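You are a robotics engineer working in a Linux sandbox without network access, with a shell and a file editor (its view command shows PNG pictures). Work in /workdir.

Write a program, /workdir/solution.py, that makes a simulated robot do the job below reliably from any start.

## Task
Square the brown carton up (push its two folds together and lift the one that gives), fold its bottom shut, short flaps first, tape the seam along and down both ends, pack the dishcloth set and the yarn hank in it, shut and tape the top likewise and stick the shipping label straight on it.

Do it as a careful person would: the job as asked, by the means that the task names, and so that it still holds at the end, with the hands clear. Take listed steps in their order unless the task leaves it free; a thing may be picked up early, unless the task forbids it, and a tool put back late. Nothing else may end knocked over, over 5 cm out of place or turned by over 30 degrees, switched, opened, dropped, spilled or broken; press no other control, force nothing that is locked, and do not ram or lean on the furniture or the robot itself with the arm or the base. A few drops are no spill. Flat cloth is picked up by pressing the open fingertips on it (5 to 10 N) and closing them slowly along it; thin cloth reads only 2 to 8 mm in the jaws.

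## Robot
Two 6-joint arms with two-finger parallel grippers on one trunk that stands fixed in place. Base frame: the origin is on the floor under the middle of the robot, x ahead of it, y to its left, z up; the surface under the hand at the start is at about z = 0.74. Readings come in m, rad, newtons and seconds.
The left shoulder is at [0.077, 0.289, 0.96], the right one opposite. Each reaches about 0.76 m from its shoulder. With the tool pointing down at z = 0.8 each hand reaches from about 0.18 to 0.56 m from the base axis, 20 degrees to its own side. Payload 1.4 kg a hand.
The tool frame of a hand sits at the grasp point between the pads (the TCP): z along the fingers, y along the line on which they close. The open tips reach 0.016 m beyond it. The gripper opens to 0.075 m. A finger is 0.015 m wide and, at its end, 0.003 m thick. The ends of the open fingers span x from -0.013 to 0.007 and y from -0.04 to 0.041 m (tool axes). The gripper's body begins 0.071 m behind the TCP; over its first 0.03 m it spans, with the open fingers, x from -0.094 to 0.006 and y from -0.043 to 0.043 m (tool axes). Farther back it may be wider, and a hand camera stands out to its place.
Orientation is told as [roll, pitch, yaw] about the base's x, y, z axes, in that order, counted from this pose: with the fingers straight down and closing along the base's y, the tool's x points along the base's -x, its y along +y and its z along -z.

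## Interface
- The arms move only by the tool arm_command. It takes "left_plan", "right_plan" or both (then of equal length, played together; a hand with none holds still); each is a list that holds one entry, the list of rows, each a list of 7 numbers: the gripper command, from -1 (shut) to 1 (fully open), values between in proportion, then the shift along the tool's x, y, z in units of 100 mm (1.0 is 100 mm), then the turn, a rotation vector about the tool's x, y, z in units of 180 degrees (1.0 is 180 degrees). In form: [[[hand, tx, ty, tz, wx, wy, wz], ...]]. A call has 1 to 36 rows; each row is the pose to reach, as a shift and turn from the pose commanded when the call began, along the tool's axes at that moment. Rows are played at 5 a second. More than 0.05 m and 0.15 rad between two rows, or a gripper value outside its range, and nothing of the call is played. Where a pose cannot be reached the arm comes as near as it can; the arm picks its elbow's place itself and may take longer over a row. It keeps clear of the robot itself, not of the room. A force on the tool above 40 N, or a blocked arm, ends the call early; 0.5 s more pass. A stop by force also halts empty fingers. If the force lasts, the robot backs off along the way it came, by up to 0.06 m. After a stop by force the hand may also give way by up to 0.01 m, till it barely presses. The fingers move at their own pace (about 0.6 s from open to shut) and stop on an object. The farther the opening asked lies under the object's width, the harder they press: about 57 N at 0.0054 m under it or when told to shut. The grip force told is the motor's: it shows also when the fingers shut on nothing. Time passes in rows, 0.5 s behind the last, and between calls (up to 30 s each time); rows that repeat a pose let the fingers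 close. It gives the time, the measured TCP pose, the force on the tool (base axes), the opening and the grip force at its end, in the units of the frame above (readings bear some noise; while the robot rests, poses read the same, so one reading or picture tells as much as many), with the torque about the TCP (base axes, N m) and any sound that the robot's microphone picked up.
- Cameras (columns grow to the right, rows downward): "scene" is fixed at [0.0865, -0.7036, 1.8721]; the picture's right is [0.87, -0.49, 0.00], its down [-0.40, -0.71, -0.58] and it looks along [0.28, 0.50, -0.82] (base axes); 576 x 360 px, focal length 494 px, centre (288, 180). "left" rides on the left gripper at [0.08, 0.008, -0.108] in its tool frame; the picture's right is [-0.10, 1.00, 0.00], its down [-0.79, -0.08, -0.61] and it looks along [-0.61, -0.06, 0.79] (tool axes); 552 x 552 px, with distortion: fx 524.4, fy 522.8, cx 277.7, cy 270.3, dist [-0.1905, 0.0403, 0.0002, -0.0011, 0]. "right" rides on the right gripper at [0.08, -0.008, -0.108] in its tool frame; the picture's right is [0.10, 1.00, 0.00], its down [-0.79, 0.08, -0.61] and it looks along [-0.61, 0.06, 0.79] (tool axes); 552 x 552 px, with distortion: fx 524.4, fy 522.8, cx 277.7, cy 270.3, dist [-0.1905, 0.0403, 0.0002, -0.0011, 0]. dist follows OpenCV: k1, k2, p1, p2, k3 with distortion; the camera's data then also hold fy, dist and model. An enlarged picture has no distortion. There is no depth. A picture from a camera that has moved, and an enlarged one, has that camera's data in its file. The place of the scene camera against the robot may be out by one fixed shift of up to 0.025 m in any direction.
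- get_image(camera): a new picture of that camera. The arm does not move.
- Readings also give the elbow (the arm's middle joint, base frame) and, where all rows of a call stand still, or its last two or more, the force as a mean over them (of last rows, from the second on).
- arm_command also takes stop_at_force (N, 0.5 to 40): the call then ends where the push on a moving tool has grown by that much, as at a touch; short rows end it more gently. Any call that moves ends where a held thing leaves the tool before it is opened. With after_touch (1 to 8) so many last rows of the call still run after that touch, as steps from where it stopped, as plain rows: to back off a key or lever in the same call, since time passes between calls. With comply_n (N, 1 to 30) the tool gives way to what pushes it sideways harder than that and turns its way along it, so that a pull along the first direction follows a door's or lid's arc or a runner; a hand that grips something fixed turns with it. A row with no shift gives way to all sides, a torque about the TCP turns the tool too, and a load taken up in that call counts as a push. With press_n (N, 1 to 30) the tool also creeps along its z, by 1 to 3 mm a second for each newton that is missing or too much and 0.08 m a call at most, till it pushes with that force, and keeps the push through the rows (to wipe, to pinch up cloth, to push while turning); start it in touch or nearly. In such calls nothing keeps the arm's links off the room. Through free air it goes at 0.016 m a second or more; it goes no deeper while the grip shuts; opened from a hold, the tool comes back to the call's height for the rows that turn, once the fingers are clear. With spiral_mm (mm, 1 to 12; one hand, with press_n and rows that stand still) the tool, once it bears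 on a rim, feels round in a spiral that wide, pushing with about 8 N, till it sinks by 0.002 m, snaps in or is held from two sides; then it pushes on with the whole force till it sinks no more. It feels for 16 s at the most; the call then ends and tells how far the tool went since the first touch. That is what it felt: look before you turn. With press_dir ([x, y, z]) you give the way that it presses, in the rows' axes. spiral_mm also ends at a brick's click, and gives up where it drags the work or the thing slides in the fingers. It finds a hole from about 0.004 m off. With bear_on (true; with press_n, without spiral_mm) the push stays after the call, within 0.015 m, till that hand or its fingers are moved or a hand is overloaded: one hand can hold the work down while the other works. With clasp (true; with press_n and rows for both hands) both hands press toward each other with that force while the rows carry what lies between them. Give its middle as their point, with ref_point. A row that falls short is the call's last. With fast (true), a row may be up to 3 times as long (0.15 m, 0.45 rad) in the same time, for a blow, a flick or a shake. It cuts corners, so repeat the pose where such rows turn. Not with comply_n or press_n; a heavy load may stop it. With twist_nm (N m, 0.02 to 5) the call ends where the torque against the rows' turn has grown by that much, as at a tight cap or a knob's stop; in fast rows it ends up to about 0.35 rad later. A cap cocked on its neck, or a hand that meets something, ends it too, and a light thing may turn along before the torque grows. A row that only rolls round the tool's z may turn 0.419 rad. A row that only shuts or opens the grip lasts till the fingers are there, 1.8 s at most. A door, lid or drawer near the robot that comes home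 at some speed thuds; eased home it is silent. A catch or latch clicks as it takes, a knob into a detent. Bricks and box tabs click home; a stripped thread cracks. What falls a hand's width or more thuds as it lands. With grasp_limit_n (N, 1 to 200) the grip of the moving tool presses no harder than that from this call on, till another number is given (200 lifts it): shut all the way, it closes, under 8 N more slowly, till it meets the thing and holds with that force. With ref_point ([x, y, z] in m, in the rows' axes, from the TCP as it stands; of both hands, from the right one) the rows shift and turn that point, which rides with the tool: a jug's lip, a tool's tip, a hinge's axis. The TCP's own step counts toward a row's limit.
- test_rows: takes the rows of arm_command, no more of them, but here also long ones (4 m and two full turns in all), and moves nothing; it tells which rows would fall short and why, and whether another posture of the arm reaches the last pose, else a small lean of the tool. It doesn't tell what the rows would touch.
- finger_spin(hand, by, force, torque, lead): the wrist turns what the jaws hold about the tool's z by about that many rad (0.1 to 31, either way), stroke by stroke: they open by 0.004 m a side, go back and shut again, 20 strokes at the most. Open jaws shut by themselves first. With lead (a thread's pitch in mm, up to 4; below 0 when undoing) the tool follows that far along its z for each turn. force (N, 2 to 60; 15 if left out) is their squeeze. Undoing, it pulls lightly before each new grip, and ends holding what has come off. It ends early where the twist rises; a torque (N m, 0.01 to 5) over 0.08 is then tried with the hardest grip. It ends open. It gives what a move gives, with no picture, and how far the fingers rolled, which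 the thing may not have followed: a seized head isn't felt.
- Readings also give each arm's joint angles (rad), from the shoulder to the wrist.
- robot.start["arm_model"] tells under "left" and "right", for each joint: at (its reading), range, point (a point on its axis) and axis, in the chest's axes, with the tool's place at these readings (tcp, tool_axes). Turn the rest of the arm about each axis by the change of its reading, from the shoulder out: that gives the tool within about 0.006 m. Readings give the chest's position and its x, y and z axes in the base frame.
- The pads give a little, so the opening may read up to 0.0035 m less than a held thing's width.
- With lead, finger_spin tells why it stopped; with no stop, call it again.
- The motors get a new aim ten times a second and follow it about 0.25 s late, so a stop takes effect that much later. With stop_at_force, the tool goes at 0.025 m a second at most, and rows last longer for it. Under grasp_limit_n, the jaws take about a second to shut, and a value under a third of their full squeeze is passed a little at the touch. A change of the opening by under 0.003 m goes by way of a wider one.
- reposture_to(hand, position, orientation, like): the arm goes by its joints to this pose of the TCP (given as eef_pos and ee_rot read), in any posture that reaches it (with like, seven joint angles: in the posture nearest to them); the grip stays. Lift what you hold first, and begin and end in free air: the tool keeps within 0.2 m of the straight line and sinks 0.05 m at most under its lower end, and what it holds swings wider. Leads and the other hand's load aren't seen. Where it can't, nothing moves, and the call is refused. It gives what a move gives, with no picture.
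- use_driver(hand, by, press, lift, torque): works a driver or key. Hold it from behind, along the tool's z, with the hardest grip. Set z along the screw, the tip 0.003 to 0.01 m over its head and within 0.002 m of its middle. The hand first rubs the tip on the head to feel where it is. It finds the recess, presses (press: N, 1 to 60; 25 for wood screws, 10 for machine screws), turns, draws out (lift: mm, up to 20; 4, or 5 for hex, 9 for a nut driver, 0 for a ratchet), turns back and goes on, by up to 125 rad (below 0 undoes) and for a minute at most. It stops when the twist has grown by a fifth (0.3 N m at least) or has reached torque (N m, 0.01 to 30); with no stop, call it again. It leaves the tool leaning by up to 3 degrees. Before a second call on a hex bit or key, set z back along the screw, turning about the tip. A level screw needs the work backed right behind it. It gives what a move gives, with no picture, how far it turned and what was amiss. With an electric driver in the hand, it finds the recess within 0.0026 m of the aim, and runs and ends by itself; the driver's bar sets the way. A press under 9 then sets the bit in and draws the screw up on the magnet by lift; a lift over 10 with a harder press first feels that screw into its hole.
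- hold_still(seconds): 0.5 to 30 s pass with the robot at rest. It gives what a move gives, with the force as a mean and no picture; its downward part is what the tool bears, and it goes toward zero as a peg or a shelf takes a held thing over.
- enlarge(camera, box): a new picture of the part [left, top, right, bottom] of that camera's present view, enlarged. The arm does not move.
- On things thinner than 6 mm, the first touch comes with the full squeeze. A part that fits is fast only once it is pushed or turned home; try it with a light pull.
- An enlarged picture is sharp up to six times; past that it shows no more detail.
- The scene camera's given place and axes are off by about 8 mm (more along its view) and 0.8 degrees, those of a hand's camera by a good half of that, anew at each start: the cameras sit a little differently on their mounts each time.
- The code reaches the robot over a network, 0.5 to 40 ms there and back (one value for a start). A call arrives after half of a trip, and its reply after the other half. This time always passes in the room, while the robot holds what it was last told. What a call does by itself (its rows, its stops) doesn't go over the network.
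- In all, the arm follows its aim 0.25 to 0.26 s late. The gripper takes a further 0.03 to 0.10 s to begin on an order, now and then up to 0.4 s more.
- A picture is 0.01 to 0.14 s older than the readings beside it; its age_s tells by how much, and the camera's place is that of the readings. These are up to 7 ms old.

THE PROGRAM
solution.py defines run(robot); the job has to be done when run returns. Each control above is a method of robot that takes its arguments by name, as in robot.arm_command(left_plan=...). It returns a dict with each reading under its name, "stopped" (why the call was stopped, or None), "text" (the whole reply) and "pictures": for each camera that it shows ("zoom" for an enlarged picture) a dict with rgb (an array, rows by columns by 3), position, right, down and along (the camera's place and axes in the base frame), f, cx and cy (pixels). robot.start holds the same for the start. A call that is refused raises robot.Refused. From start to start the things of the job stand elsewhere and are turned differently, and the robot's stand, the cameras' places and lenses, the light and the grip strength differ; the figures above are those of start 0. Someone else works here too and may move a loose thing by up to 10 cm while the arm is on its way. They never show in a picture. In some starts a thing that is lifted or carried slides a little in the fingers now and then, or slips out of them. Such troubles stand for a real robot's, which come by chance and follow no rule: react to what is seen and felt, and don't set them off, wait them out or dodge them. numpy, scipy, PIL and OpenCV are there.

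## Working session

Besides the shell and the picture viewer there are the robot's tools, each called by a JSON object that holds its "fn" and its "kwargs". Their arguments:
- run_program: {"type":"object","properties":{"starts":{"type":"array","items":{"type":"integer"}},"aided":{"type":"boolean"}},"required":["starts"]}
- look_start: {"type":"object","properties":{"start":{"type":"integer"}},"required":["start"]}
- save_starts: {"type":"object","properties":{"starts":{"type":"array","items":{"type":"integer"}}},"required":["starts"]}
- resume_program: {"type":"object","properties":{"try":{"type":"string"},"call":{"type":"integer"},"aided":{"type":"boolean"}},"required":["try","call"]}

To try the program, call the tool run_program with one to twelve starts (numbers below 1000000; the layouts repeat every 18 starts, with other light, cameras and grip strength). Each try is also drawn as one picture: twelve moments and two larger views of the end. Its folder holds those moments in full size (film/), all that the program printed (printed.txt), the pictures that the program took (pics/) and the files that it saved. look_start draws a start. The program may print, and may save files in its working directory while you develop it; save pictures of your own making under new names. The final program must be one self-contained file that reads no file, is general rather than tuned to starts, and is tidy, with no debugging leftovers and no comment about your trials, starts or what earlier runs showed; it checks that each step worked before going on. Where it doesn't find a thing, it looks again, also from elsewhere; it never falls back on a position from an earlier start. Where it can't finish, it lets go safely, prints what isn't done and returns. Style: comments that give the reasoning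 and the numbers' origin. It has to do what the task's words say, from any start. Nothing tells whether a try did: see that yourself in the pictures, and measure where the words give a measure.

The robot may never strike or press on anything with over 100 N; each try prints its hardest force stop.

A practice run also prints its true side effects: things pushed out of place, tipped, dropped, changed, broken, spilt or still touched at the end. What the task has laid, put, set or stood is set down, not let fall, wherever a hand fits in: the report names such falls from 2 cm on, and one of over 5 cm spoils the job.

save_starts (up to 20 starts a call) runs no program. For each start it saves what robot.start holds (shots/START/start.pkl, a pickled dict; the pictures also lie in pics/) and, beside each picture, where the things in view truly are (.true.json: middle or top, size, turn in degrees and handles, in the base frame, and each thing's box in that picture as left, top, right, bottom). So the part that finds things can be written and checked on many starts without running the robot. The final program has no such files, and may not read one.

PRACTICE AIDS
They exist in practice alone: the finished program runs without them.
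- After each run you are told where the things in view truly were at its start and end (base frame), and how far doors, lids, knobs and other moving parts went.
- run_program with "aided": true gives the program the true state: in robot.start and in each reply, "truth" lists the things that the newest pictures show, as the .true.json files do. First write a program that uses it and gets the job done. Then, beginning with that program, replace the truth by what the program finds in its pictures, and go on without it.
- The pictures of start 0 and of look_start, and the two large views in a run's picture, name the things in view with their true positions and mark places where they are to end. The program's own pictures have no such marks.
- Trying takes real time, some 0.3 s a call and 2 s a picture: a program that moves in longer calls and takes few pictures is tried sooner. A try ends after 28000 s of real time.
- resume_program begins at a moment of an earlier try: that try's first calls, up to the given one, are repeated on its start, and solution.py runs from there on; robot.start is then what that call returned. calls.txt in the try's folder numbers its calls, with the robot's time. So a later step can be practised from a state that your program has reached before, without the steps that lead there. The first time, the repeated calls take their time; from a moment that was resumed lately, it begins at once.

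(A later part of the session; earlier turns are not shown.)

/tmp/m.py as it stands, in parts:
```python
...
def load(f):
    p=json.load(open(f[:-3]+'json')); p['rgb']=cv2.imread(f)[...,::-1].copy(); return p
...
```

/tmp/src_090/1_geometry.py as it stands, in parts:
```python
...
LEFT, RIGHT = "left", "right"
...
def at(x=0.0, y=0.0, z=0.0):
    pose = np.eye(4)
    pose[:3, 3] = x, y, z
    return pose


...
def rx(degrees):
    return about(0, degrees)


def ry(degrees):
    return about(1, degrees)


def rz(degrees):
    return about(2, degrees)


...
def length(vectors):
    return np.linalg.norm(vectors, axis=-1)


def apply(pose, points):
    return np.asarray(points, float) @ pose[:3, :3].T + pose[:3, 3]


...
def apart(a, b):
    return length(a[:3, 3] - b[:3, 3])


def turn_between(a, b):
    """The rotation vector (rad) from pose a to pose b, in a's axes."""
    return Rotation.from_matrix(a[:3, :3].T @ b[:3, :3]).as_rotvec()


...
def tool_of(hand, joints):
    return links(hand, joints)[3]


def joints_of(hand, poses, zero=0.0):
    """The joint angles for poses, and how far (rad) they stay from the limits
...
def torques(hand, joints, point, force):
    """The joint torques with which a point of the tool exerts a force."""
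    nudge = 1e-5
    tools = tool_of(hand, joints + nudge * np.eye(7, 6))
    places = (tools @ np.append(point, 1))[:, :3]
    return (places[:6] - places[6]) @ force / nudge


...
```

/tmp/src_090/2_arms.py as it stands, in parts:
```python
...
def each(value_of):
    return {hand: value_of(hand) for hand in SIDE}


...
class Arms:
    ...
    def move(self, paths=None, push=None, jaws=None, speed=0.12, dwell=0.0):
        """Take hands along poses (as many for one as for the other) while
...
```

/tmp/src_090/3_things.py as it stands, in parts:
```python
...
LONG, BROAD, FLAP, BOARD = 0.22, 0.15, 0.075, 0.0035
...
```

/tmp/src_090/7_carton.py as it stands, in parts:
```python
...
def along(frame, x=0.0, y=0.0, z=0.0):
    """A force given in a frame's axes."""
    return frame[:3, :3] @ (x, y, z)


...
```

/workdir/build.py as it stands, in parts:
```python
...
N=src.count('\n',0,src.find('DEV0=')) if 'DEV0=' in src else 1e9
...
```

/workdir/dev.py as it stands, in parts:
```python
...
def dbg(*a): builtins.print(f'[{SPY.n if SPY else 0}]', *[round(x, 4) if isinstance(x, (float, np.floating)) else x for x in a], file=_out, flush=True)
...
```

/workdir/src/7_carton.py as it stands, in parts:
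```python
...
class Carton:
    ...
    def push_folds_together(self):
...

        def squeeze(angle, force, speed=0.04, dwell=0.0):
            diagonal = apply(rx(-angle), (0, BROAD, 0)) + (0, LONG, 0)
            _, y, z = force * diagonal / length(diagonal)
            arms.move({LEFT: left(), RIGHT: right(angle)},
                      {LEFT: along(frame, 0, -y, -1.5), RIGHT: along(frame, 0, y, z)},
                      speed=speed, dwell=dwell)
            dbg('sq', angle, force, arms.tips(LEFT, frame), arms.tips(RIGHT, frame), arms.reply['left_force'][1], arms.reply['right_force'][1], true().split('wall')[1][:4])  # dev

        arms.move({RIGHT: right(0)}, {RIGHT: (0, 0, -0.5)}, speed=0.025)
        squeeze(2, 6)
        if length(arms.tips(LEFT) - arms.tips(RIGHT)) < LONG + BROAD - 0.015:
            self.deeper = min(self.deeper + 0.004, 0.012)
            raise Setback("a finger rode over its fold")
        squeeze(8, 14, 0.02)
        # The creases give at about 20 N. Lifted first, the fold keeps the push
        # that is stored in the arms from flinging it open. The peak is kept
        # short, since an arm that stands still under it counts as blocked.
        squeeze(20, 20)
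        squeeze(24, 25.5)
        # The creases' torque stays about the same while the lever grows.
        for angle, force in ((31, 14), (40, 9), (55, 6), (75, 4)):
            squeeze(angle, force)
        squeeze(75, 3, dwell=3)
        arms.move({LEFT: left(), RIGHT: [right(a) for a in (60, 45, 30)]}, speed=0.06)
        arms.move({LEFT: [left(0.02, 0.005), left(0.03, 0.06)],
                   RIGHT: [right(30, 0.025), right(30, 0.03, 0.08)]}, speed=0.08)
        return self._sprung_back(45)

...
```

```bash
cd /workdir && cat dev.py | cut -c1-220
```

```text
# ======================= dev harness (not part of the solution) ==============
import pickle, builtins, traceback, time, base64, zlib, io
np.set_printoptions(precision=3, suppress=True, linewidth=200)
_out = open('out.txt', 'w')
class Spy:
    def __init__(s, robot, n):
        s.r, s.n, s.start, s.Refused, s.truth, s.log, s.t = robot, n, robot.start, robot.Refused, {}, [], 0
        s.note('start', robot.start)
    def note(s, name, r):
        for t in r.get('truth') or []: s.truth[t['name'].replace('brown carton ', '')] = gauged(dict(t, n=s.n))
        s.t = r.get('t', s.t)
        s.log.append((s.n, name, where(), {k: v for k, v in r.items() if k not in ('pictures', 'arm_model')}))
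        for k, v in r.items():
            if 'out of reach' in k or (k in ('stopped', 'heard') and v): dbg('!!', where(), k[:22], str(v)[:130])
    def __getattr__(s, name):
        def call(**k):
            s.n += 1
            try: r = getattr(s.r, name)(**k)
            except s.Refused as e: dbg('REFUSED', name, where(), e); raise
            s.note(name, r); return r
        return call
JOB = None
def gauged(t):
    G = getattr(JOB, 'gauge', None)
    if G is not None:
        if 'centre' in t: t['centre'] = apply(G, t['centre']).round(3).tolist()
        if 'handles' in t: t['handles'] = apply(G, t['handles']).round(3).tolist()
        if t.get('yaw') is not None: t['yaw'] = round(float(t['yaw'] + yaw_of(G)), 1)
    return t
def find_gauge(job):
    P = [(t['handles'][0][:2] if 'handles' in t else t['centre'][:2], f[:2, 3]) for n, f in job.bench.place.items() if (t := SPY.truth.get({GUN: 'red tape gun', LABEL: 'shipping label', FLAT: 'brown carton'}.get(n, n)))]
    if len(P) < 2: return
    a, b = (np.array(P) @ (1, 1j)).T; w = np.vdot(a - a.mean(), b - b.mean()); w /= abs(w); s = b.mean() - w * a.mean(); job.gauge = at(s.real, s.imag) @ rz(np.degrees(np.angle(w)))
    dbg('gauge', np.round(1000 * (b.mean() - a.mean())), np.degrees(np.angle(w)), 'res', (1000 * (b - w * a - s)).round())
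    for t in SPY.truth.values(): gauged(t)
def where():
    return '>'.join(f'{f.name}:{f.lineno}' for f in traceback.extract_stack() if f.filename == traceback.extract_stack()[-1].filename and f.lineno < DEV0 and f.name not in ('_play', 'move', '_command'))[-70:]
SPY = None
def where_of(e): return '>'.join(f'{f.name}:{f.lineno}' for f in traceback.extract_tb(e.__traceback__) if f.lineno < DEV0 and f.name not in ('_play', 'move', '_run', 'attempt'))
def inhand(hand, name, hold):
    v = JOB.bench.look(hand); t = true(name); F = JOB.arms.pose(hand) @ inverse(hold)
    if not hasattr(v, 'rgb'): return
    T = SPY.truth.get({'tape gun': 'red tape gun'}.get(name, name))
    dbg('inhand', name, JOB.arms.opening(hand), *([(1000 * apply(inverse(F), p)).round() for p in [T['centre']] + T.get('handles', [])] + [t[-1]] if T else []))
    snap('inhand', v, *[(F, l[1]) for l in THINGS[name].looks], extra=(name,))
def dbg(*a): builtins.print(f'[{SPY.n if SPY else 0}]', *[round(x, 4) if isinstance(x, (float, np.floating)) else x for x in a], file=_out, flush=True)
def xy(f): return None if f is None else (round(float(f[0, 3]), 3), round(float(f[1, 3]), 3), round(float(yaw_of(f)), 1))
def true(name='carton'):
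    T = SPY.truth
    if name == 'carton':
        c = T.get('brown carton', {}); now = lambda k: round(T[k]['now']) if T.get(k, {}).get('n') == SPY.n else '-'
        m = [T[k]['centre'] for k in ('left wall', 'right wall') if T.get(k, {}).get('n') == SPY.n]
        mid = None if len(m) < 2 else (*np.mean(m, 0).round(3).tolist(), round(float(np.degrees(np.arctan2(m[1][0] - m[0][0], m[0][1] - m[1][1]))), 1))
        ws = [w for w in (now('left wall'), now('right wall')) if w != '-'] or ['-']
        return ('T ' + (f"mid{mid} " if mid else '') + (f"fw{c['centre']}{c['yaw']:.0f} t{c.get('tilt')} " if c.get('n') == SPY.n else '') + f"wall {ws[0]} " + ' '.join(e[0] + str([now(f'{k} {e} flap') for k in ('left', 
    t = T.get({'tape gun': 'red tape gun', 'label': 'shipping label'}.get(name, name))
    return t and ('T', t['handles'][0] if 'handles' in t else t['centre'], t['yaw'], t['tilt'], '' if t['n'] == SPY.n else 'old')
def snap(tag, view, *overlays, extra=None):
    im = view.rgb[..., ::-1].copy()
    for frame, shape in overlays:
        for p in shape: cv2.polylines(im, [cv2.convexHull(np.int32(np.clip(view.pixels(apply(frame, p)), -9999, 9999)))], True, (0, 255, 255), 1)
    cv2.imwrite(f'dbg_{SPY.n:03d}_{tag}.jpg', im)
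    pickle.dump(dict(args=view.args, open=view.open > 0, extra=extra, truth=SPY.truth, n=SPY.n, reply=[l[3] for l in SPY.log if 'left_eef_pos' in l[3]][-1], frames=[o[0] for o in overlays]), open(f'dbg_{SPY.n:03d}_{tag}.
def _patch(cls, name):
    def deco(f):
        old = getattr(cls, name); setattr(cls, name, lambda s, *a, **k: f(old, s, *a, **k))
    return deco
@_patch(View, '__init__')
def _(old, s, p, *a):
    old(s, p, *a); s.rgb = p['rgb'].copy(); s.args = (p, np.copy(a[0]), a[1])
    if 'dist' in p:
        K = np.diag([p['f'], p['fy'], 1.]); K[:2, 2] = s.centre; s.rgb = cv2.undistort(s.rgb, K, np.array(p['dist'], float))
@_patch(View, 'settle')
def _(old, s, name, *a):
    f = old(s, name, *a); dbg('find', name, 'hand' if s.size[0] > 400 else 'scene', xy(f), str(true(name))[:75])
    snap('find_' + name[:4], s, *([(f, l[1]) for l in THINGS[name].looks] if f is not None else []), extra=(name, *a)); return f
_warned = set()
@_patch(Arms, '_command')
def _(old, s, hand, pose, push):
    q, m = s.solve(hand, pose)
    if m < -.03 and (SPY.n // 10, where(), hand) not in _warned: _warned.add((SPY.n // 10, where(), hand)); dbg('WARN reach', where(), hand, q.round(2), m)
    return old(s, hand, pose, push)
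@_patch(Arms, '_route')
def _(old, s, hand, goal, opening):
    t = time.process_time(); r = old(s, hand, goal, opening); g = s.gaps(hand, r, opening)
    names = [n for n, b in s.room.items() for _ in b] + ['beam', 'arm']; ends = s.gaps(hand, np.array([s.joints(hand), goal]), opening).min(0)
    bad = np.minimum(ends, .02) - g.min(0)
    if bad.max() > .006 or g.min() < 0: i = g.min(0).argmin(); dbg('WARN route', where(), hand, names[i], g.min(), 'ends', ends[i], len(r), time.process_time() - t)
    return r
@_patch(Arms, 'choose')
def _(old, s, hand, options, poses_of, opening=None, touching=(), *a, **k):
    t = time.process_time(); o = old(s, hand, options, poses_of, opening, touching, *a, **k); q = joints_of(hand, poses_of(*o))[0]; m = s.solve(hand, poses_of(*o))[1]; g = s.gaps(hand, q, opening, touching)
    names = [n for n, b in s.room.items() for _ in b] + ['beam', 'arm']
    dbg('WARN' if min(m.min() / .3, g.min() / AIR) < .15 else '', 'choose', where().split('>')[-1], hand[0], [round(float(v), 3) if np.ndim(v) == 0 else xy(np.reshape(v, (-1, 4, 4))[-1]) for v in o], 'spare %.2f gap %.3f
@_patch(Arms, '_play')
def _(old, s, commands, **o):
    import re
    w = where()
    if o or not (WATCH and re.search(WATCH[0], w)): return old(s, commands, **o)
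    k = int(WATCH[1])
    for i in range(0, len(commands), k):
        try: played = old(s, commands[i:i + k])
        finally:
            b = JOB.bench
            for cam in WATCH[2:] or ['scene']:
                v = b.zoom(b.carton[:3, 3] + (0, 0, .1), .5) if cam == 'scene' else b.look(cam)
                cv2.imwrite(f'w_{SPY.n:03d}.jpg', v.rgb[..., ::-1])
            dbg('w', w.split('>')[-1], *[f"{h[0]}{(1000 * s.tips(h, b.carton)).round().astype(int)}{np.round(s.reply[h + '_force']).astype(int)}".replace('  ', ' ').replace('  ', ' ') for h in SIDE], true())
        if s.reply['stopped'] or played < k: return i + played
    return len(commands)
class _P(pickle.Pickler):
    def persistent_id(s, o): return 'robot' if o is SPY else o.__name__ if isinstance(o, type) and globals().get(o.__name__) is o else None
class _U(pickle.Unpickler):
    def persistent_load(s, k): return SPY if k == 'robot' else globals()[k]
def run(robot):
    global SPY, JOB
    if STATE:
        n, first, blob = pickle.loads(zlib.decompress(base64.b64decode(STATE))); SPY = Spy(robot, n)
        job = _U(io.BytesIO(blob)).load(); job.arms.reply = robot.start; first = FIRST or first
        for o, k, v in ((job.taping, 'home', at()), (job.taping, 'borrowed', False)): o.__dict__.setdefault(k, v)
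    else: SPY = Spy(robot, 0); first = 0; job = Job(SPY)
    JOB = job
    try:
        for i, (what, step) in enumerate(job.steps()):
            if i < first: continue
            if i > first:
                SPY.hold_still(seconds=.5); f = io.BytesIO(); sc = job.bench.scene; keep = sc.__dict__; rp = job.arms.reply
                sc.__dict__ = {k: v for k, v in keep.items() if k != 'args' and np.size(v) < 99}; job.arms.reply = None; _P(f).dump(job); sc.__dict__ = keep; job.arms.reply = rp
                open(f'ck{i}', 'wb').write(base64.b64encode(zlib.compress(pickle.dumps((SPY.n, i, f.getvalue())))))
            dbg('== STEP', i, what, 't', SPY.t, 'cpu %.0f' % time.process_time())
            if i > LAST: break
            job.attempt(step)
            if i == 0: find_gauge(job)
        dbg('== DONE t', SPY.t, true())
    except Exception as e: dbg('== FAILED', repr(e), true(), '' if isinstance(e, Setback) else traceback.format_exc()[-900:])
    finally: pickle.dump(SPY.log, open('log.pkl', 'wb'))
```

```bash
cd /workdir && grep -H "blocked" runs/0[6-9]*/printed.txt | cut -c1-130 | sed 's/printed.txt:Setback: stopped in//' | head -50; grep -H "!!.*blocked" runs/0[5-9]*/out.txt | sed 's/stopped stopped.*row/row/' | cut -c1-150 | head -40
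```

```text
runs/062_start1/ row 2 (left hand): the arm was blocked; the commanded pose is now the measured one
runs/062_start1/ row 3 (left hand): the arm was blocked; the commanded pose is now the measured one
runs/062_start1/ row 3 (left hand): the arm was blocked; the commanded pose is now the measured one
runs/062_start7/ row 2 (left hand): the arm was blocked; the commanded pose is now the measured one
runs/063_start1/ row 10 (left hand): the arm was blocked (forearm on something outside); the comman
runs/063_start1/ row 3 (left hand): the arm was blocked (forearm on something outside); the command
runs/063_start1/ row 4 (left hand): the arm was blocked (forearm on something outside); the command
runs/063_start11/ row 4 (right hand): the arm was blocked (hand on something outside); the commande
runs/063_start11/ row 4 (right hand): the arm was blocked (hand on something outside); the commande
runs/063_start9/ row 6 (right hand): the arm was blocked; the commanded pose is now the measured on
runs/064_start22/ row 6 (right hand): the arm was blocked; the commanded pose is now the measured o
runs/064_start35/ row 6 (right hand): the arm was blocked; the commanded pose is now the measured o
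runs/067_start31/ row 18 (left hand): the arm was blocked; the commanded pose is now the measured o
runs/068_start31/printed.txt:stopped in row 18 (left hand): the arm was blocked; the commanded pose is now the measured one
runs/073_start45/ row 3 (right hand): the arm was blocked; the commanded pose is now the measured o
runs/073_start47/ row 3 (right hand): the arm was blocked (hand on something outside); the commande
runs/073_start55/ row 4 (left hand): the arm was blocked; the commanded pose is now the measured on
runs/073_start55/ row 4 (left hand): the arm was blocked (hand on something outside); the commanded
runs/073_start55/ row 5 (left hand): the arm was blocked; the commanded pose is now the measured on
runs/073_start55/ row 8 (left hand): the arm was blocked (hand on something outside); the commanded
runs/073_start55/ row 6 (left hand): the arm was blocked (hand on something outside); the commanded
runs/073_start55/ row 5 (left hand): the arm was blocked (hand on something outside); the commanded
runs/074_start65/ row 3 (right hand): the arm was blocked (hand on something outside); the commande
runs/074_start65/ row 3 (right hand): the arm was blocked (hand on something outside); the commande
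runs/084_start101/ row 2 (right hand): the arm was blocked (hand on something outside); the command
runs/084_start103/ row 29 (left hand): the arm was blocked; the commanded pose is now the measured 
runs/084_start103/ row 29 (left hand): the arm was blocked; the commanded pose is now the measured 
runs/084_start103/ row 8 (left hand): the arm was blocked; the commanded pose is now the measured o
runs/084_start103/ row 13 (left hand): the arm was blocked; the commanded pose is now the measured 
runs/084_start103/ row 8 (left hand): the arm was blocked; the commanded pose is now the measured o
runs/084_start107/ row 2 (right hand): the arm was blocked (hand on something outside); the command
runs/084_start107/ row 2 (right hand): the arm was blocked (hand on something outside); the command
runs/088_start103/ row 19 (left hand): the arm was blocked; the commanded pose is now the measured 
runs/089_start110/ row 2 (right hand): the arm was blocked; the commanded pose is now the measured 
runs/089_start110/ row 2 (right hand): the arm was blocked; the commanded pose is now the measured 
runs/090_start128/ row 2 (right hand): the arm was blocked; the commanded pose is now the measured 
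runs/090_start130/ row 2 (right hand): the arm was blocked (hand on something outside); the command
runs/091_start128/ row 2 (right hand): the arm was blocked (hand on something outside); the command
runs/091_start128/ row 4 (right hand): the arm was blocked (hand on something outside); the command
runs/091_start128/ row 4 (right hand): the arm was blocked; the commanded pose is now the measured 
runs/091_start128/ row 4 (right hand): the arm was blocked; the commanded pose is now the measured 
runs/091_start128/ row 4 (right hand): the arm was blocked (hand on something outside); the command
runs/091_start128/ row 4 (right hand): the arm was blocked; the commanded pose is now the measured 
runs/062_start1/out.txt:[200] !! attempt:1929>tumble:2024>carry:1622>travel:526>_run:387 row 3 (left hand): the arm was blocked (forearm on something 
runs/062_start1/out.txt:[201] !! attempt:1929>tumble:2024>carry:1622>travel:526>_run:393>_run:387 row 2 (left hand): the arm was blocked; the commande
runs/062_start1/out.txt:[209] !! attempt:1938>attempt:1929>tumble:2024>carry:1622>travel:526>_run:387 row 34 (left hand): the arm was blocked; the com
runs/062_start1/out.txt:[210] !! :1938>attempt:1929>tumble:2024>carry:1622>travel:526>_run:393>_run:387 row 3 (left hand): the arm was blocked; the co
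runs/062_start1/out.txt:[219] !! :1938>attempt:1929>tumble:2024>carry:1622>travel:526>_run:393>_run:387 row 3 (left hand): the arm was blocked; the co
runs/062_start7/out.txt:[298] !! mpt:1929>square_up:2015>push_folds_together:1547>squeeze:1539>_run:387 row 4 (right hand): the arm was blocked (hand 
runs/062_start7/out.txt:[300] !! mpt:1929>square_up:2015>push_folds_together:1550>squeeze:1539>_run:387 row 5 (right hand): the arm was blocked (hand 
runs/062_start7/out.txt:[324] !! mpt:1929>square_up:2015>push_folds_together:1550>squeeze:1539>_run:387 row 5 (right hand): the arm was blocked (hand 
runs/062_start7/out.txt:[347] !! mpt:1929>square_up:2015>push_folds_together:1550>squeeze:1539>_run:387 row 5 (right hand): the arm was blocked (hand 
runs/062_start7/out.txt:[358] !! 8>see_carton:1139>carton_view:1119>stand_back:1071>travel:526>_run:387 row 12 (left hand): the arm was blocked; the c
runs/062_start7/out.txt:[359] !! ton:1139>carton_view:1119>stand_back:1071>travel:526>_run:393>_run:387 row 2 (left hand): the arm was blocked; the co
runs/062_start7/out.txt:[363] !! attempt:1938>attempt:1935>let_go:1943>back_off:414>_run:387 row 1 (left hand): the arm was blocked; the commanded pos
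runs/062_start7/out.txt:[365] !! ee_carton:1139>carton_view:1119>stand_back:1071>travel:522>_anchor:469 stopped stopped (left hand): the arm was block
runs/062_start7/out.txt:[366] !! 7>see_carton:1139>carton_view:1119>stand_back:1071>travel:526>_run:387 row 1 (left hand): the arm was blocked (hand o
runs/062_start7/out.txt:[367] !! ton:1139>carton_view:1119>stand_back:1071>travel:526>_run:393>_run:387 row 1 (left hand): the arm was blocked (hand o
runs/063_start1/out.txt:[121] !! ay_ready:2088>locate:1139>stand_back:1117>park:574>travel:560>_run:406 row 10 (left hand): the arm was blocked (forea
runs/063_start1/out.txt:[128] !! ay_ready:2088>locate:1139>stand_back:1117>park:574>travel:560>_run:406 row 3 (left hand): the arm was blocked (forear
runs/063_start1/out.txt:[135] !! ay_ready:2088>locate:1139>stand_back:1117>park:574>travel:560>_run:406 row 4 (left hand): the arm was blocked (forear
runs/063_start11/out.txt:[280] !! mpt:2010>square_up:2101>push_folds_together:1620>squeeze:1611>_run:406 row 4 (right hand): the arm was blocked (hand
runs/063_start11/out.txt:[296] !! mpt:2010>square_up:2101>push_folds_together:1620>squeeze:1611>_run:406 row 4 (right hand): the arm was blocked (hand
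runs/063_start9/out.txt:[165] !! mpt:2010>square_up:2101>push_folds_together:1624>squeeze:1611>_run:406 row 6 (right hand): the arm was blocked; the c
runs/064_start22/out.txt:[152] !! mpt:2081>square_up:2172>push_folds_together:1623>squeeze:1610>_run:406 row 6 (right hand): the arm was blocked; the 
runs/064_start35/out.txt:[149] !! mpt:2081>square_up:2172>push_folds_together:1623>squeeze:1610>_run:406 row 6 (right hand): the arm was blocked; the 
runs/067_start31/out.txt:[360] !! attempt:2191>pack:2341>set_down:1459>travel:569>_run:410 row 18 (left hand): the arm was blocked; the commanded pose
runs/073_start45/out.txt:[143] !! mpt:2207>square_up:2293>push_folds_together:1645>squeeze:1632>_run:415 row 3 (right hand): the arm was blocked; the 
runs/073_start47/out.txt:[136] !! mpt:2207>square_up:2293>push_folds_together:1645>squeeze:1632>_run:415 row 3 (right hand): the arm was blocked (hand
runs/073_start55/out.txt:[343] !! attempt:2207>pack:2358>pack:1487>take_item:1409>take:1396>_run:415 row 4 (left hand): the arm was blocked; the comma
runs/073_start55/out.txt:[350] !! 58>pack:1487>take_item:1409>take:1394>line_up:1380>travel:574>_run:415 row 4 (left hand): the arm was blocked (hand 
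runs/073_start55/out.txt:[357] !! 58>pack:1487>take_item:1409>take:1394>line_up:1380>travel:574>_run:415 row 5 (left hand): the arm was blocked; the c
runs/073_start55/out.txt:[364] !! 58>pack:1487>take_item:1409>take:1394>line_up:1380>travel:574>_run:415 row 8 (left hand): the arm was blocked (hand 
runs/073_start55/out.txt:[371] !! 58>pack:1487>take_item:1409>take:1394>line_up:1380>travel:574>_run:415 row 6 (left hand): the arm was blocked (hand 
runs/073_start55/out.txt:[378] !! 58>pack:1487>take_item:1409>take:1394>line_up:1380>travel:574>_run:415 row 5 (left hand): the arm was blocked (hand 
runs/074_start65/out.txt:[136] !! mpt:2219>square_up:2305>push_folds_together:1652>squeeze:1638>_run:415 row 3 (right hand): the arm was blocked (hand
runs/074_start65/out.txt:[154] !! mpt:2219>square_up:2305>push_folds_together:1652>squeeze:1638>_run:415 row 3 (right hand): the arm was blocked (hand
runs/088_start103/out.txt:[124] !! attempt:2282>pack:2433>set_down:1522>travel:574>_run:415 row 19 (left hand): the arm was blocked; the commanded pos
runs/091_start128/out.txt:[162] !! mpt:2284>square_up:2371>push_folds_together:1706>squeeze:1691>_run:415 row 2 (right hand): the arm was blocked (han
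runs/091_start128/out.txt:[179] !! mpt:2284>square_up:2371>push_folds_together:1705>squeeze:1691>_run:415 row 4 (right hand): the arm was blocked (han
runs/091_start128/out.txt:[196] !! mpt:2284>square_up:2371>push_folds_together:1705>squeeze:1691>_run:415 row 4 (right hand): the arm was blocked; the
runs/091_start128/out.txt:[221] !! mpt:2284>square_up:2371>push_folds_together:1705>squeeze:1691>_run:415 row 4 (right hand): the arm was blocked; the
runs/091_start128/out.txt:[238] !! mpt:2284>square_up:2371>push_folds_together:1705>squeeze:1691>_run:415 row 4 (right hand): the arm was blocked (han
```

```bash
cd /workdir && cat > /tmp/b.py <<'E'
import pickle,glob,sys,numpy as np
sys.path.insert(0,'/tmp'); 
import importlib.util
sp=importlib.util.spec_from_file_location('S','/tmp/solution_090.py'); S=importlib.util.module_from_spec(sp); sys.modules['S']=S; sp.loader.exec_module(S)
np.set_printoptions(precision=3,suppress=True,linewidth=200)
def reading(r,hand):
    roll,pitch,yaw=np.degrees(r[hand+'_ee_rot']); return S.at(*r[hand+'_eef_pos'])@S.rz(yaw)@S.ry(pitch)@S.rx(roll)@S.DOWN
for f in sorted(glob.glob('runs/0[7-9]*/log.pkl')):
    L=pickle.load(open(f,'rb')); idx=[i for i,l in enumerate(L) if 'squeeze' in l[2]]
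    if not idx: continue
    groups=np.split(idx,np.flatnonzero(np.diff(idx)>1)+1)
    for g in groups:
        if len(g)<3: continue
        r=L[g[0]][3]; q=S.joints_of('right',reading(r,'right'))[0]
        dq=S.torques('right',q,(0,0,0),(0,20,0))/S.STIFFNESS
        T0,T1=S.tool_of('right',q),S.tool_of('right',q+dq)
        print(f[5:-8],'off20 %.3f rot %.2f'%(S.apart(T0,T1),S.length(S.turn_between(T0,T1))),dq[[0,3,4,5]],' '.join('%.1f%s/%.0f'%(L[i][3]['t']-L[i-1][3]['t'],'B' if L[i][3]['stopped'] else '',-L[i][3]['right_force'][1]) for i in g[1:6]))
E
python3 /tmp/b.py; python3 - <<'E'
import pickle
L=pickle.load(open('/workdir/runs/091_start128/log.pkl','rb'))
for l in L:
    if l[0] in (161,162): print(l[3]['text'][:1100]); print()
E
grep -n "STIFFNESS\|^FLEX\|^TRAIL\|^PLAY\|^SAG" src/1_geometry.py
```

```text
070_start36 off20 0.091 rot 0.30 [ 0.093 -0.081 -0.27   0.088] 1.3/13 1.6/16 1.1/22 1.6/12 1.3/7
070_start37 off20 0.089 rot 0.29 [ 0.092 -0.08  -0.268  0.088] 1.4/13 1.5/15 1.2/21 1.5/11 1.4/6
070_start41 off20 0.111 rot 0.37 [ 0.086 -0.184 -0.238  0.088] 1.4/12 1.5/17 1.1/24 1.6/12 1.3/9
070_start42 off20 0.090 rot 0.31 [ 0.089 -0.095 -0.267  0.088] 1.3/13 1.5/16 1.2/23 1.5/12 1.3/7
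070_start43 off20 0.099 rot 0.32 [ 0.095 -0.117 -0.261  0.088] 1.3/12 1.6/18 1.1/23 1.5/12 1.4/7
070_start44 off20 0.089 rot 0.29 [ 0.09  -0.086 -0.268  0.088] 1.5/13 1.5/15 1.2/24 1.5/12 1.4/9
070_start46 off20 0.091 rot 0.30 [ 0.092 -0.089 -0.267  0.088] 1.3/13 1.6/17 1.1/24 1.6/12 1.3/9
070_start49 off20 0.108 rot 0.34 [ 0.102 -0.131 -0.256  0.088] 1.3/12 1.6/18 1.2/24 1.6/12 1.3/8
070_start51 off20 0.099 rot 0.33 [ 0.095 -0.116 -0.262  0.088] 1.3/13 1.6/17 1.2/24 1.5/12 1.4/8
070_start52 off20 0.098 rot 0.34 [ 0.09  -0.122 -0.261  0.088] 1.4/12 1.5/12 1.1/21 1.7/10 1.3/6
073_start38 off20 0.087 rot 0.32 [ 0.083 -0.09  -0.269  0.088] 1.4/12 1.6/17 1.3/21 1.6/10 1.3/8
073_start39 off20 0.091 rot 0.31 [ 0.09  -0.1   -0.265  0.088] 1.4/11 1.5/17 1.2/21 1.5/10 1.3/7
073_start40 off20 0.115 rot 0.38 [ 0.094 -0.176 -0.241  0.088] 1.4/12 1.6/17 1.1/24 1.6/13 1.3/9
073_start45 off20 0.111 rot 0.36 [ 0.102 -0.143 -0.255  0.088] 1.3/12 1.6/17 1.9B/0
073_start45 off20 0.109 rot 0.35 [ 0.1   -0.147 -0.253  0.088] 1.3/13 1.6/16 1.1/21 1.6/10 1.4/8
073_start47 off20 0.103 rot 0.36 [ 0.09  -0.141 -0.254  0.088] 1.6/11 1.7/16 1.6B/0
073_start47 off20 0.105 rot 0.36 [ 0.089 -0.148 -0.253  0.088] 1.3/13 1.6/17 1.1/21 1.5/13 1.4/8
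073_start48 off20 0.106 rot 0.35 [ 0.094 -0.152 -0.251  0.088] 1.4/13 1.5/16 1.2/23 1.5/13 1.5/9
073_start50 off20 0.102 rot 0.37 [ 0.084 -0.137 -0.258  0.088] 1.4/13 1.5/16 1.3/23 1.5/13 1.4/9
073_start53 off20 0.116 rot 0.39 [ 0.091 -0.183 -0.238  0.088] 1.3/12 1.6/17 1.1/24 1.6/12 1.3/9
073_start55 off20 0.090 rot 0.29 [ 0.093 -0.076 -0.27   0.088] 1.3/12 1.6/16 1.1/21 1.5/12 1.4/8
073_start60 off20 0.091 rot 0.31 [ 0.09  -0.096 -0.267  0.088] 1.3/12 1.6/17 1.1/23 1.5/12 1.3/7
074_start39 off20 0.090 rot 0.31 [ 0.088 -0.098 -0.265  0.088] 1.3/12 1.4/16 1.3/19 1.6/11 1.1/7
074_start55 off20 0.089 rot 0.29 [ 0.093 -0.078 -0.269  0.088] 1.3/12 1.3/18 1.2/23 1.5/13 1.1/6
074_start56 off20 0.091 rot 0.30 [ 0.09  -0.095 -0.267  0.088] 1.3/12 1.3/15 1.2/23 1.5/11 1.1/7
074_start57 off20 0.091 rot 0.31 [ 0.09  -0.096 -0.266  0.088] 1.5/13 1.4/16 1.1/21 1.6/12 1.2/7
074_start58 off20 0.116 rot 0.38 [ 0.094 -0.178 -0.24   0.088] 1.3/11 1.4/17 1.1/24 1.5/10 1.2/7
074_start59 off20 0.111 rot 0.37 [ 0.087 -0.184 -0.238  0.088] 1.3/12 1.5/16 1.1/23 1.5/11 1.1/9
074_start61 off20 0.099 rot 0.32 [ 0.095 -0.118 -0.26   0.088] 1.4/13 1.3/19 1.2/23 1.5/12 1.1/9
074_start62 off20 0.089 rot 0.30 [ 0.09  -0.088 -0.267  0.088] 1.5/13 1.4/15 1.2/20 1.5/13 1.2/9
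074_start63 off20 0.112 rot 0.36 [ 0.101 -0.149 -0.252  0.088] 1.4/14 1.3/17 1.2/22 1.5/12 1.2/8
074_start64 off20 0.089 rot 0.29 [ 0.091 -0.085 -0.268  0.088] 1.3/13 1.3/18 1.2/23 1.5/12 1.2/7
074_start65 off20 0.106 rot 0.36 [ 0.089 -0.154 -0.25   0.088] 1.3/13 1.4/15 1.7B/-1
074_start65 off20 0.105 rot 0.36 [ 0.089 -0.156 -0.249  0.088] 1.4/13 1.3/15 1.6B/0
074_start65 off20 0.104 rot 0.35 [ 0.09  -0.154 -0.249  0.088] 1.3/14 1.4/16 1.2/18 1.6/11 1.1/8
075_start54 off20 0.091 rot 0.30 [ 0.094 -0.079 -0.27   0.088] 1.3/12 1.3/18 1.0/22 1.3/11 1.1/7
075_start65 off20 0.106 rot 0.36 [ 0.09  -0.152 -0.25   0.088] 1.3/13 1.4/18 1.0/22 1.4/13 1.1/8
075_start66 off20 0.106 rot 0.35 [ 0.093 -0.154 -0.25   0.088] 1.4/13 1.4/18 0.9/21 1.5/11 1.2/9
075_start67 off20 0.107 rot 0.34 [ 0.102 -0.13  -0.256  0.088] 1.4/12 1.3/17 1.0/24 1.3/14 1.1/7
075_start68 off20 0.097 rot 0.33 [ 0.09  -0.122 -0.259  0.088] 1.4/13 1.3/17 1.0/23 1.3/12 1.2/7
075_start69 off20 0.096 rot 0.32 [ 0.092 -0.118 -0.262  0.088] 1.3/12 1.4/18 0.9/24 1.4/11 1.2/9
075_start70 off20 0.084 rot 0.31 [ 0.071 -0.119 -0.26   0.088] 1.3/14 1.3/17 1.1/20 1.3/13 1.1/7
075_start71 off20 0.118 rot 0.40 [ 0.09  -0.184 -0.239  0.088] 1.4/13 1.4/18 1.0/26 1.3/14 1.2/9
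075_start72 off20 0.093 rot 0.30 [ 0.093 -0.094 -0.267  0.088] 1.4/11 1.3/16 0.9/22 1.4/12 1.1/6
075_start73 off20 0.089 rot 0.29 [ 0.092 -0.079 -0.269  0.088] 1.8/13 1.5/19 1.0/22 1.3/13 1.3/9
075_start76 off20 0.116 rot 0.38 [ 0.095 -0.176 -0.241  0.088] 1.5/12 1.4/18 0.9/24 1.4/12 1.2/8
075_start81 off20 0.111 rot 0.36 [ 0.103 -0.142 -0.255  0.088] 1.3/12 1.4/17 1.0/23 1.3/12 1.2/7
076_start65 off20 0.106 rot 0.36 [ 0.089 -0.154 -0.25   0.088] 1.4/12 1.3/17 1.0/22 1.3/12 1.2/10
076_start67 off20 0.107 rot 0.34 [ 0.101 -0.132 -0.255  0.088] 1.6/10 1.4/18 0.9/22 1.3/12 1.1/7
076_start74 off20 0.090 rot 0.30 [ 0.089 -0.094 -0.267  0.088] 1.3/12 1.4/16 0.9/20 1.4/10 1.1/7
076_start75 off20 0.088 rot 0.31 [ 0.085 -0.097 -0.265  0.088] 1.4/11 1.3/16 1.0/20 1.3/10 1.2/8
076_start77 off20 0.111 rot 0.37 [ 0.086 -0.185 -0.237  0.088] 1.4/14 1.4/18 0.9/24 1.4/11 1.1/9
076_start78 off20 0.090 rot 0.30 [ 0.089 -0.094 -0.267  0.088] 1.3/11 1.3/17 1.2/21 1.3/10 1.2/8
076_start79 off20 0.098 rot 0.32 [ 0.096 -0.112 -0.262  0.088] 1.3/13 1.5/18 0.9/23 1.3/12 1.2/8
076_start80 off20 0.090 rot 0.30 [ 0.092 -0.086 -0.267  0.088] 1.3/12 1.4/18 0.9/23 1.3/12 1.2/7
076_start82 off20 0.089 rot 0.29 [ 0.091 -0.082 -0.269  0.088] 1.3/13 1.6/19 1.0/20 1.3/12 1.2/8
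076_start83 off20 0.106 rot 0.36 [ 0.089 -0.155 -0.25   0.088] 1.3/12 1.3/15 0.9/21 1.3/12 1.2/8
076_start84 off20 0.105 rot 0.35 [ 0.09  -0.158 -0.249  0.088] 1.5/11 1.3/16 1.0/22 1.3/11 1.2/7
076_start85 off20 0.106 rot 0.34 [ 0.1   -0.132 -0.256  0.088] 1.4/12 1.3/18 0.9/23 1.4/12 1.1/8
083_start70 off20 0.097 rot 0.34 [ 0.089 -0.122 -0.261  0.088] 1.3/12 1.3/18 0.9/23 1.6/13 1.2/9
083_start86 off20 0.103 rot 0.38 [ 0.084 -0.137 -0.258  0.088] 1.4/12 1.4/19 1.1/25 1.4/14 1.1/12
083_start86 off20 0.095 rot 0.32 [ 0.086 -0.131 -0.255  0.088] 1.4/12 1.3/17 1.0/20 1.3/10 1.2/8
083_start87 off20 0.099 rot 0.33 [ 0.095 -0.115 -0.263  0.088] 1.3/12 1.4/19 0.9/24 1.4/13 1.1/8
083_start88 off20 0.098 rot 0.34 [ 0.09  -0.122 -0.261  0.088] 1.5/11 1.3/17 1.0/22 1.3/12 1.2/10
083_start89 off20 0.116 rot 0.39 [ 0.089 -0.187 -0.237  0.088] 1.4/12 1.3/18 1.0/24 1.3/14 1.2/7
083_start90 off20 0.093 rot 0.30 [ 0.092 -0.098 -0.266  0.088] 1.3/13 1.4/17 0.9/22 1.3/12 1.2/7
083_start91 off20 0.089 rot 0.29 [ 0.092 -0.076 -0.27   0.088] 1.3/15 1.6/18 1.1/21 1.6/12 1.1/10
083_start92 off20 0.091 rot 0.30 [ 0.09  -0.098 -0.266  0.088] 1.3/12 1.3/16 0.9/22 1.3/12 1.2/6
083_start93 off20 0.087 rot 0.31 [ 0.084 -0.097 -0.265  0.088] 1.3/11 1.3/17 1.0/20 1.4/10 1.2/7
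083_start94 off20 0.116 rot 0.37 [ 0.099 -0.167 -0.246  0.088] 1.3/13 1.3/18 1.0/24 1.3/13 1.1/9
083_start95 off20 0.107 rot 0.36 [ 0.086 -0.177 -0.24   0.088] 1.4/12 1.4/19 0.9/23 1.3/11 1.1/7
083_start96 off20 0.090 rot 0.31 [ 0.089 -0.095 -0.267  0.088] 1.3/12 1.4/19 0.9/23 1.5/12 1.1/7
091_start128 off20 0.124 rot 0.41 [ 0.083 -0.225 -0.216  0.088] 1.5/11 1.3/17 1.4B/0
091_start128 off20 0.128 rot 0.43 [ 0.08  -0.236 -0.21   0.088] 1.4/13 1.8B/-0
091_start128 off20 0.129 rot 0.43 [ 0.08  -0.238 -0.209  0.088] 1.4/14 1.8B/0
091_start128 off20 0.129 rot 0.43 [ 0.081 -0.238 -0.209  0.088] 1.4/12 1.8B/0
091_start128 off20 0.129 rot 0.43 [ 0.08  -0.239 -0.208  0.088] 1.5/13 1.9B/0
091_start128 off20 0.130 rot 0.44 [ 0.08  -0.243 -0.205  0.088] 1.4/12 1.8B/0
t: 309.0
left_eef_pos: [0.3622, 0.3508, 0.7499]
left_ee_rot: [-0.863, -0.012, 0.339]
left_force: [-1.6, 17.3, 4.2]
left_moment: [0.11, 0.06, -0.08]
left_gripper_width: 0.0
left_grip_force: 0.1
left_joint angles: [-0.55, 0.853, 0.0, 1.89, 0.627, 0.731, -0.319]
left_elbow: [0.2471, 0.4139, 1.1329]
right_eef_pos: [0.3844, -0.0206, 0.8068]
right_ee_rot: [-0.021, -0.311, 0.037]
right_force: [1.1, -17.3, 2.6]
right_moment: [-0.11, -0.04, 0.0]
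right_gripper_width: 0.0
right_grip_force: 44.4
right_joint angles: [0.731, 0.667, 0.0, 1.627, 0.62, 1.784, 0.672]
right_elbow: [0.196, -0.178, 1.168]
left joints allow a turn about the tool's z of: [1.745, -2.443]
right joints allow a turn about the tool's z of: [1.222, -2.793]
chest position: [-0.0001, -0.0001, 0.9599]
chest axes: [[1.0, 0.0, 0.0001], [0.0, 1.0, 0.0001], [-0.0001, -0.0001, 1.0]]

t: 310.4
left_eef_pos: [0.366, 0.3557, 0.751]
left_ee_rot: [-0.852, -0.03, 0.342]
left_force: [-0.2, 2.0, 1.5]
left_moment: [0.02, -0.01, -0.05]
left_gripper_width: 0.0
left_grip_force: 0.1
left_joint angles: [-0.553, 0.848, 0.0, 1.881, 0.62, 0.737, -0.318]
left_elbow: [0.2452, 0.415, 1.1351]
right_eef_pos: [0.3799, -0.0258, 0.8235]
right_ee_rot: [-0.085, -0.302, 0.082]
right_force: [-0.3, -0.2, -0.5]
right_moment: [-0.11, 0.02, 0.03]
right_gripper_width: 0.0
right_grip_force: 44.1
right_joint angles: [0.745, 0.651, 0.0, 1.58, 0.723, 1.824, 0.653]
right_elbow: [0.192, -0.178, 1.17]
left joints allow a turn about the tool's z of: [1.745, -2.443]
right joints allow a turn about the tool's z of: [1.396, -2.793]
chest position: [0.0, 0.0, 0.9599]
chest axes: [[1.0, 0.0001, 0.0], [-0.0001, 1.0, 0.0], [0.0, 0.0, 1.0]]
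stops so far: 1
stopped in row 2 (right hand): the arm was blocked (hand on something outside); the commanded pose is now the measured one

149:STIFFNESS = np.array([80.0, 80.0, 80.0, 14.0, 12.0, 10.0])
150:TRAIL = np.array([0.006, 0.011, 0.010, 0.007, 0.009, 0.009])
153:FLEX = np.array([0.001, 0.001, 0.001, 0.008, 0.008, 0.008])
154:PLAY = np.array([0.0027, 0.0007, 0.0005, 0.0003, 0.0009, 0.0007])
155:SAG = np.array([0.008, 0.005, 0.009])
```

```bash
cd /workdir; sed -n '/^def tool_at/,/^def bearing/p' src/1_geometry.py; sed -n '/^def torques/,/^def [a-z]/p' src/1_geometry.py; grep -n "def tips_at" -A8 src/*.py
```

```text
def tool_at(x, y, z, heading=0.0, lean=0.0, roll=0.0, spin=0.0):
    """The TCP's pose. From straight down, the fingers lean to point toward
    the heading, roll to point to its left, and spin about their own axis."""
    return at(x, y, z) @ rz(heading) @ ry(-lean) @ rx(roll) @ rz(spin) @ DOWN


def tips_at(*place, **angles):
    """As tool_at, but it is the fingers' ends that come to the place."""
    return tool_at(*place, **angles) @ at(*-TIP)


def from_end(hand, x, out, z, slant, lean=0.0, camera=1):
    """Fingers that come in from the hand's own end of the carton, slanted
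    inward and closing across it, with their ends `out` from its middle. The
    hand's camera is on the inner side (1) or the outer one (-1)."""
    side = SIDE[hand]
    return tips_at(x, side * out, z, lean=lean, roll=-side * slant,
                   spin=90 * side * camera)


# ------------------------------------------------------------- the arm model

# Link lengths and joint ranges are those of robot.start["arm_model"].
LOWEST = np.array([-2.583, -1.536, 0.035, -1.536, 0.035, -2.059])
HIGHEST = np.array([3.019, 2.059, 3.054, 1.536, 3.107, 2.059])
UPPER_ARM, FOREARM, FOREARM_RISE, WRIST = 0.264, 0.245, 0.06, 0.074
SHOULDER_OUT = 0.02
WRIST_TO_TCP = np.array([0.044, 0.0, 0.1663])
# Measured: a motor's torque over its deflection (N m / rad), and how far
# friction makes it trail its aim while it moves (rad).
STIFFNESS = np.array([80.0, 80.0, 80.0, 14.0, 12.0, 10.0])
TRAIL = np.array([0.006, 0.011, 0.010, 0.007, 0.009, 0.009])
# Measured with the cameras: what the readings miss. Behind the motors, the
# joints flex (rad / N m), have play (rad), and sag under a level link (rad).
FLEX = np.array([0.001, 0.001, 0.001, 0.008, 0.008, 0.008])
PLAY = np.array([0.0027, 0.0007, 0.0005, 0.0003, 0.0009, 0.0007])
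SAG = np.array([0.008, 0.005, 0.009])


def mount(hand):
    return np.array([0.06, 0.3 * SIDE[hand], 0.96])


def bearing(hand, point):
def torques(hand, joints, point, force):
    """The joint torques with which a point of the tool exerts a force."""
    nudge = 1e-5
    tools = tool_of(hand, joints + nudge * np.eye(7, 6))
    places = (tools @ np.append(point, 1))[:, :3]
    return (places[:6] - places[6]) @ force / nudge


# The arm's bulk as balls (x, y, z, radius) on its links, from the gripper's
# given spans and from pictures of the arm. A finger is a wedge.
UPPER_ARM_BALLS = [(0, 0, z, 0.045) for z in (0.1, 0.155, 0.21, 0.264)]
FOREARM_BALLS = [(x, 0, 0.06, 0.04) for x in (0.03, 0.085, 0.14, 0.195, 0.245)]
WRIST_BALLS = [(0.03, 0, 0.04, 0.035), (0.074, 0, 0.06, 0.04)]
PALM_BALLS = (
    [(x, y, -0.088, 0.017) for x in (-0.012, -0.076) for y in (-0.03, 0, 0.03)]
    + [(-0.044, 0, z, 0.033) for z in (-0.115, -0.145, -0.175)]
    + [(0.015, 0, -0.11, 0.008), (0.045, 0, -0.11, 0.008),
       (0.08, 0, -0.11, 0.02)])
ARM_BALLS = len(UPPER_ARM_BALLS + FOREARM_BALLS + WRIST_BALLS + PALM_BALLS)
FINGER_BALLS = np.array(
    [(-0.003, 0.002, 0.012, 0.004), (-0.006, 0.002, -0.005, 0.006)]
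    + [(x, 0.005, -0.028, 0.008) for x in (-0.003, -0.022)]
    + [(x, 0.01, -0.05, 0.011) for x in (-0.005, -0.028, -0.05)]
    + [(x, 0.016, -0.07, 0.014) for x in (-0.008, -0.033, -0.058, -0.082)])


def finger_balls(opening):
src/1_geometry.py:125:def tips_at(*place, **angles):
src/1_geometry.py-126-    """As tool_at, but it is the fingers' ends that come to the place."""
src/1_geometry.py-127-    return tool_at(*place, **angles) @ at(*-TIP)
src/1_geometry.py-128-
src/1_geometry.py-129-
src/1_geometry.py-130-def from_end(hand, x, out, z, slant, lean=0.0, camera=1):
src/1_geometry.py-131-    """Fingers that come in from the hand's own end of the carton, slanted
src/1_geometry.py-132-    inward and closing across it, with their ends `out` from its middle. The
src/1_geometry.py-133-    hand's camera is on the inner side (1) or the outer one (-1)."""
```

```bash
cd /workdir && cat > /tmp/e.py <<'E'
import sys; sys.path.insert(0,'/workdir'); from ed import *
sub(7,'''        def squeeze(angle, force, speed=0.04, dwell=0.0):
            diagonal = apply(rx(-angle), (0, BROAD, 0)) + (0, LONG, 0)
            _, y, z = force * diagonal / length(diagonal)
            arms.move({LEFT: left(), RIGHT: right(angle)},
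                      {LEFT: along(frame, 0, -y, -1.5), RIGHT: along(frame, 0, y, z)},
                      speed=speed, dwell=dwell)
            dbg('sq', angle, force,''','''        def push(hand, angle, force):
            diagonal = apply(rx(-angle), (0, BROAD, 0)) + (0, LONG, 0)
            _, y, z = force * diagonal / length(diagonal)
            return along(frame, 0, y, z) if hand == RIGHT else along(frame, 0, -y, -1.5)

        def squeeze(*stages, speed=0.04, dwell=0.0):
            """Each stage is the end walls' angle and the push from fold to fold."""
            arms.move({LEFT: left(), RIGHT: [right(angle) for angle, _ in stages]},
                      each(lambda hand: [push(hand, *stage) for stage in stages]),
                      speed=speed, dwell=dwell)
            dbg('sq', stages[-1],''')
sub(7,'squeeze(2, 6)','squeeze((2, 6))')
sub(7,'''        squeeze(8, 14, 0.02)
        # The creases give at about 20 N. Lifted first, the fold keeps the push
        # that is stored in the arms from flinging it open. The peak is kept
        # short, since an arm that stands still under it counts as blocked.
        squeeze(20, 20)
        squeeze(24, 25.5)
        # The creases' torque stays about the same while the lever grows.
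        for angle, force in ((31, 14), (40, 9), (55, 6), (75, 4)):
            squeeze(angle, force)
        squeeze(75, 3, dwell=3)
''','''        squeeze((8, 14), speed=0.02)
        # The creases give at about 20 N. Lifted first, the fold keeps the push
        # that is stored in the arms from flinging it open. The peak passes
        # within one call, since an arm that comes to rest under it is blocked.
        squeeze(*[(20, 20)] * 3, *[(24, 25.5)] * 3, (31, 14))
        # The creases' torque stays about the same while the lever grows.
        for stage in ((40, 9), (55, 6), (75, 4)):
            squeeze(stage)
        squeeze((75, 3), dwell=3)
''')
E
python3 /tmp/e.py; python3 build.py 7 runs/091_start128/ck1
```

```text
UNKNOWN lastindex _play 491
UNKNOWN cost calibration 1049
```

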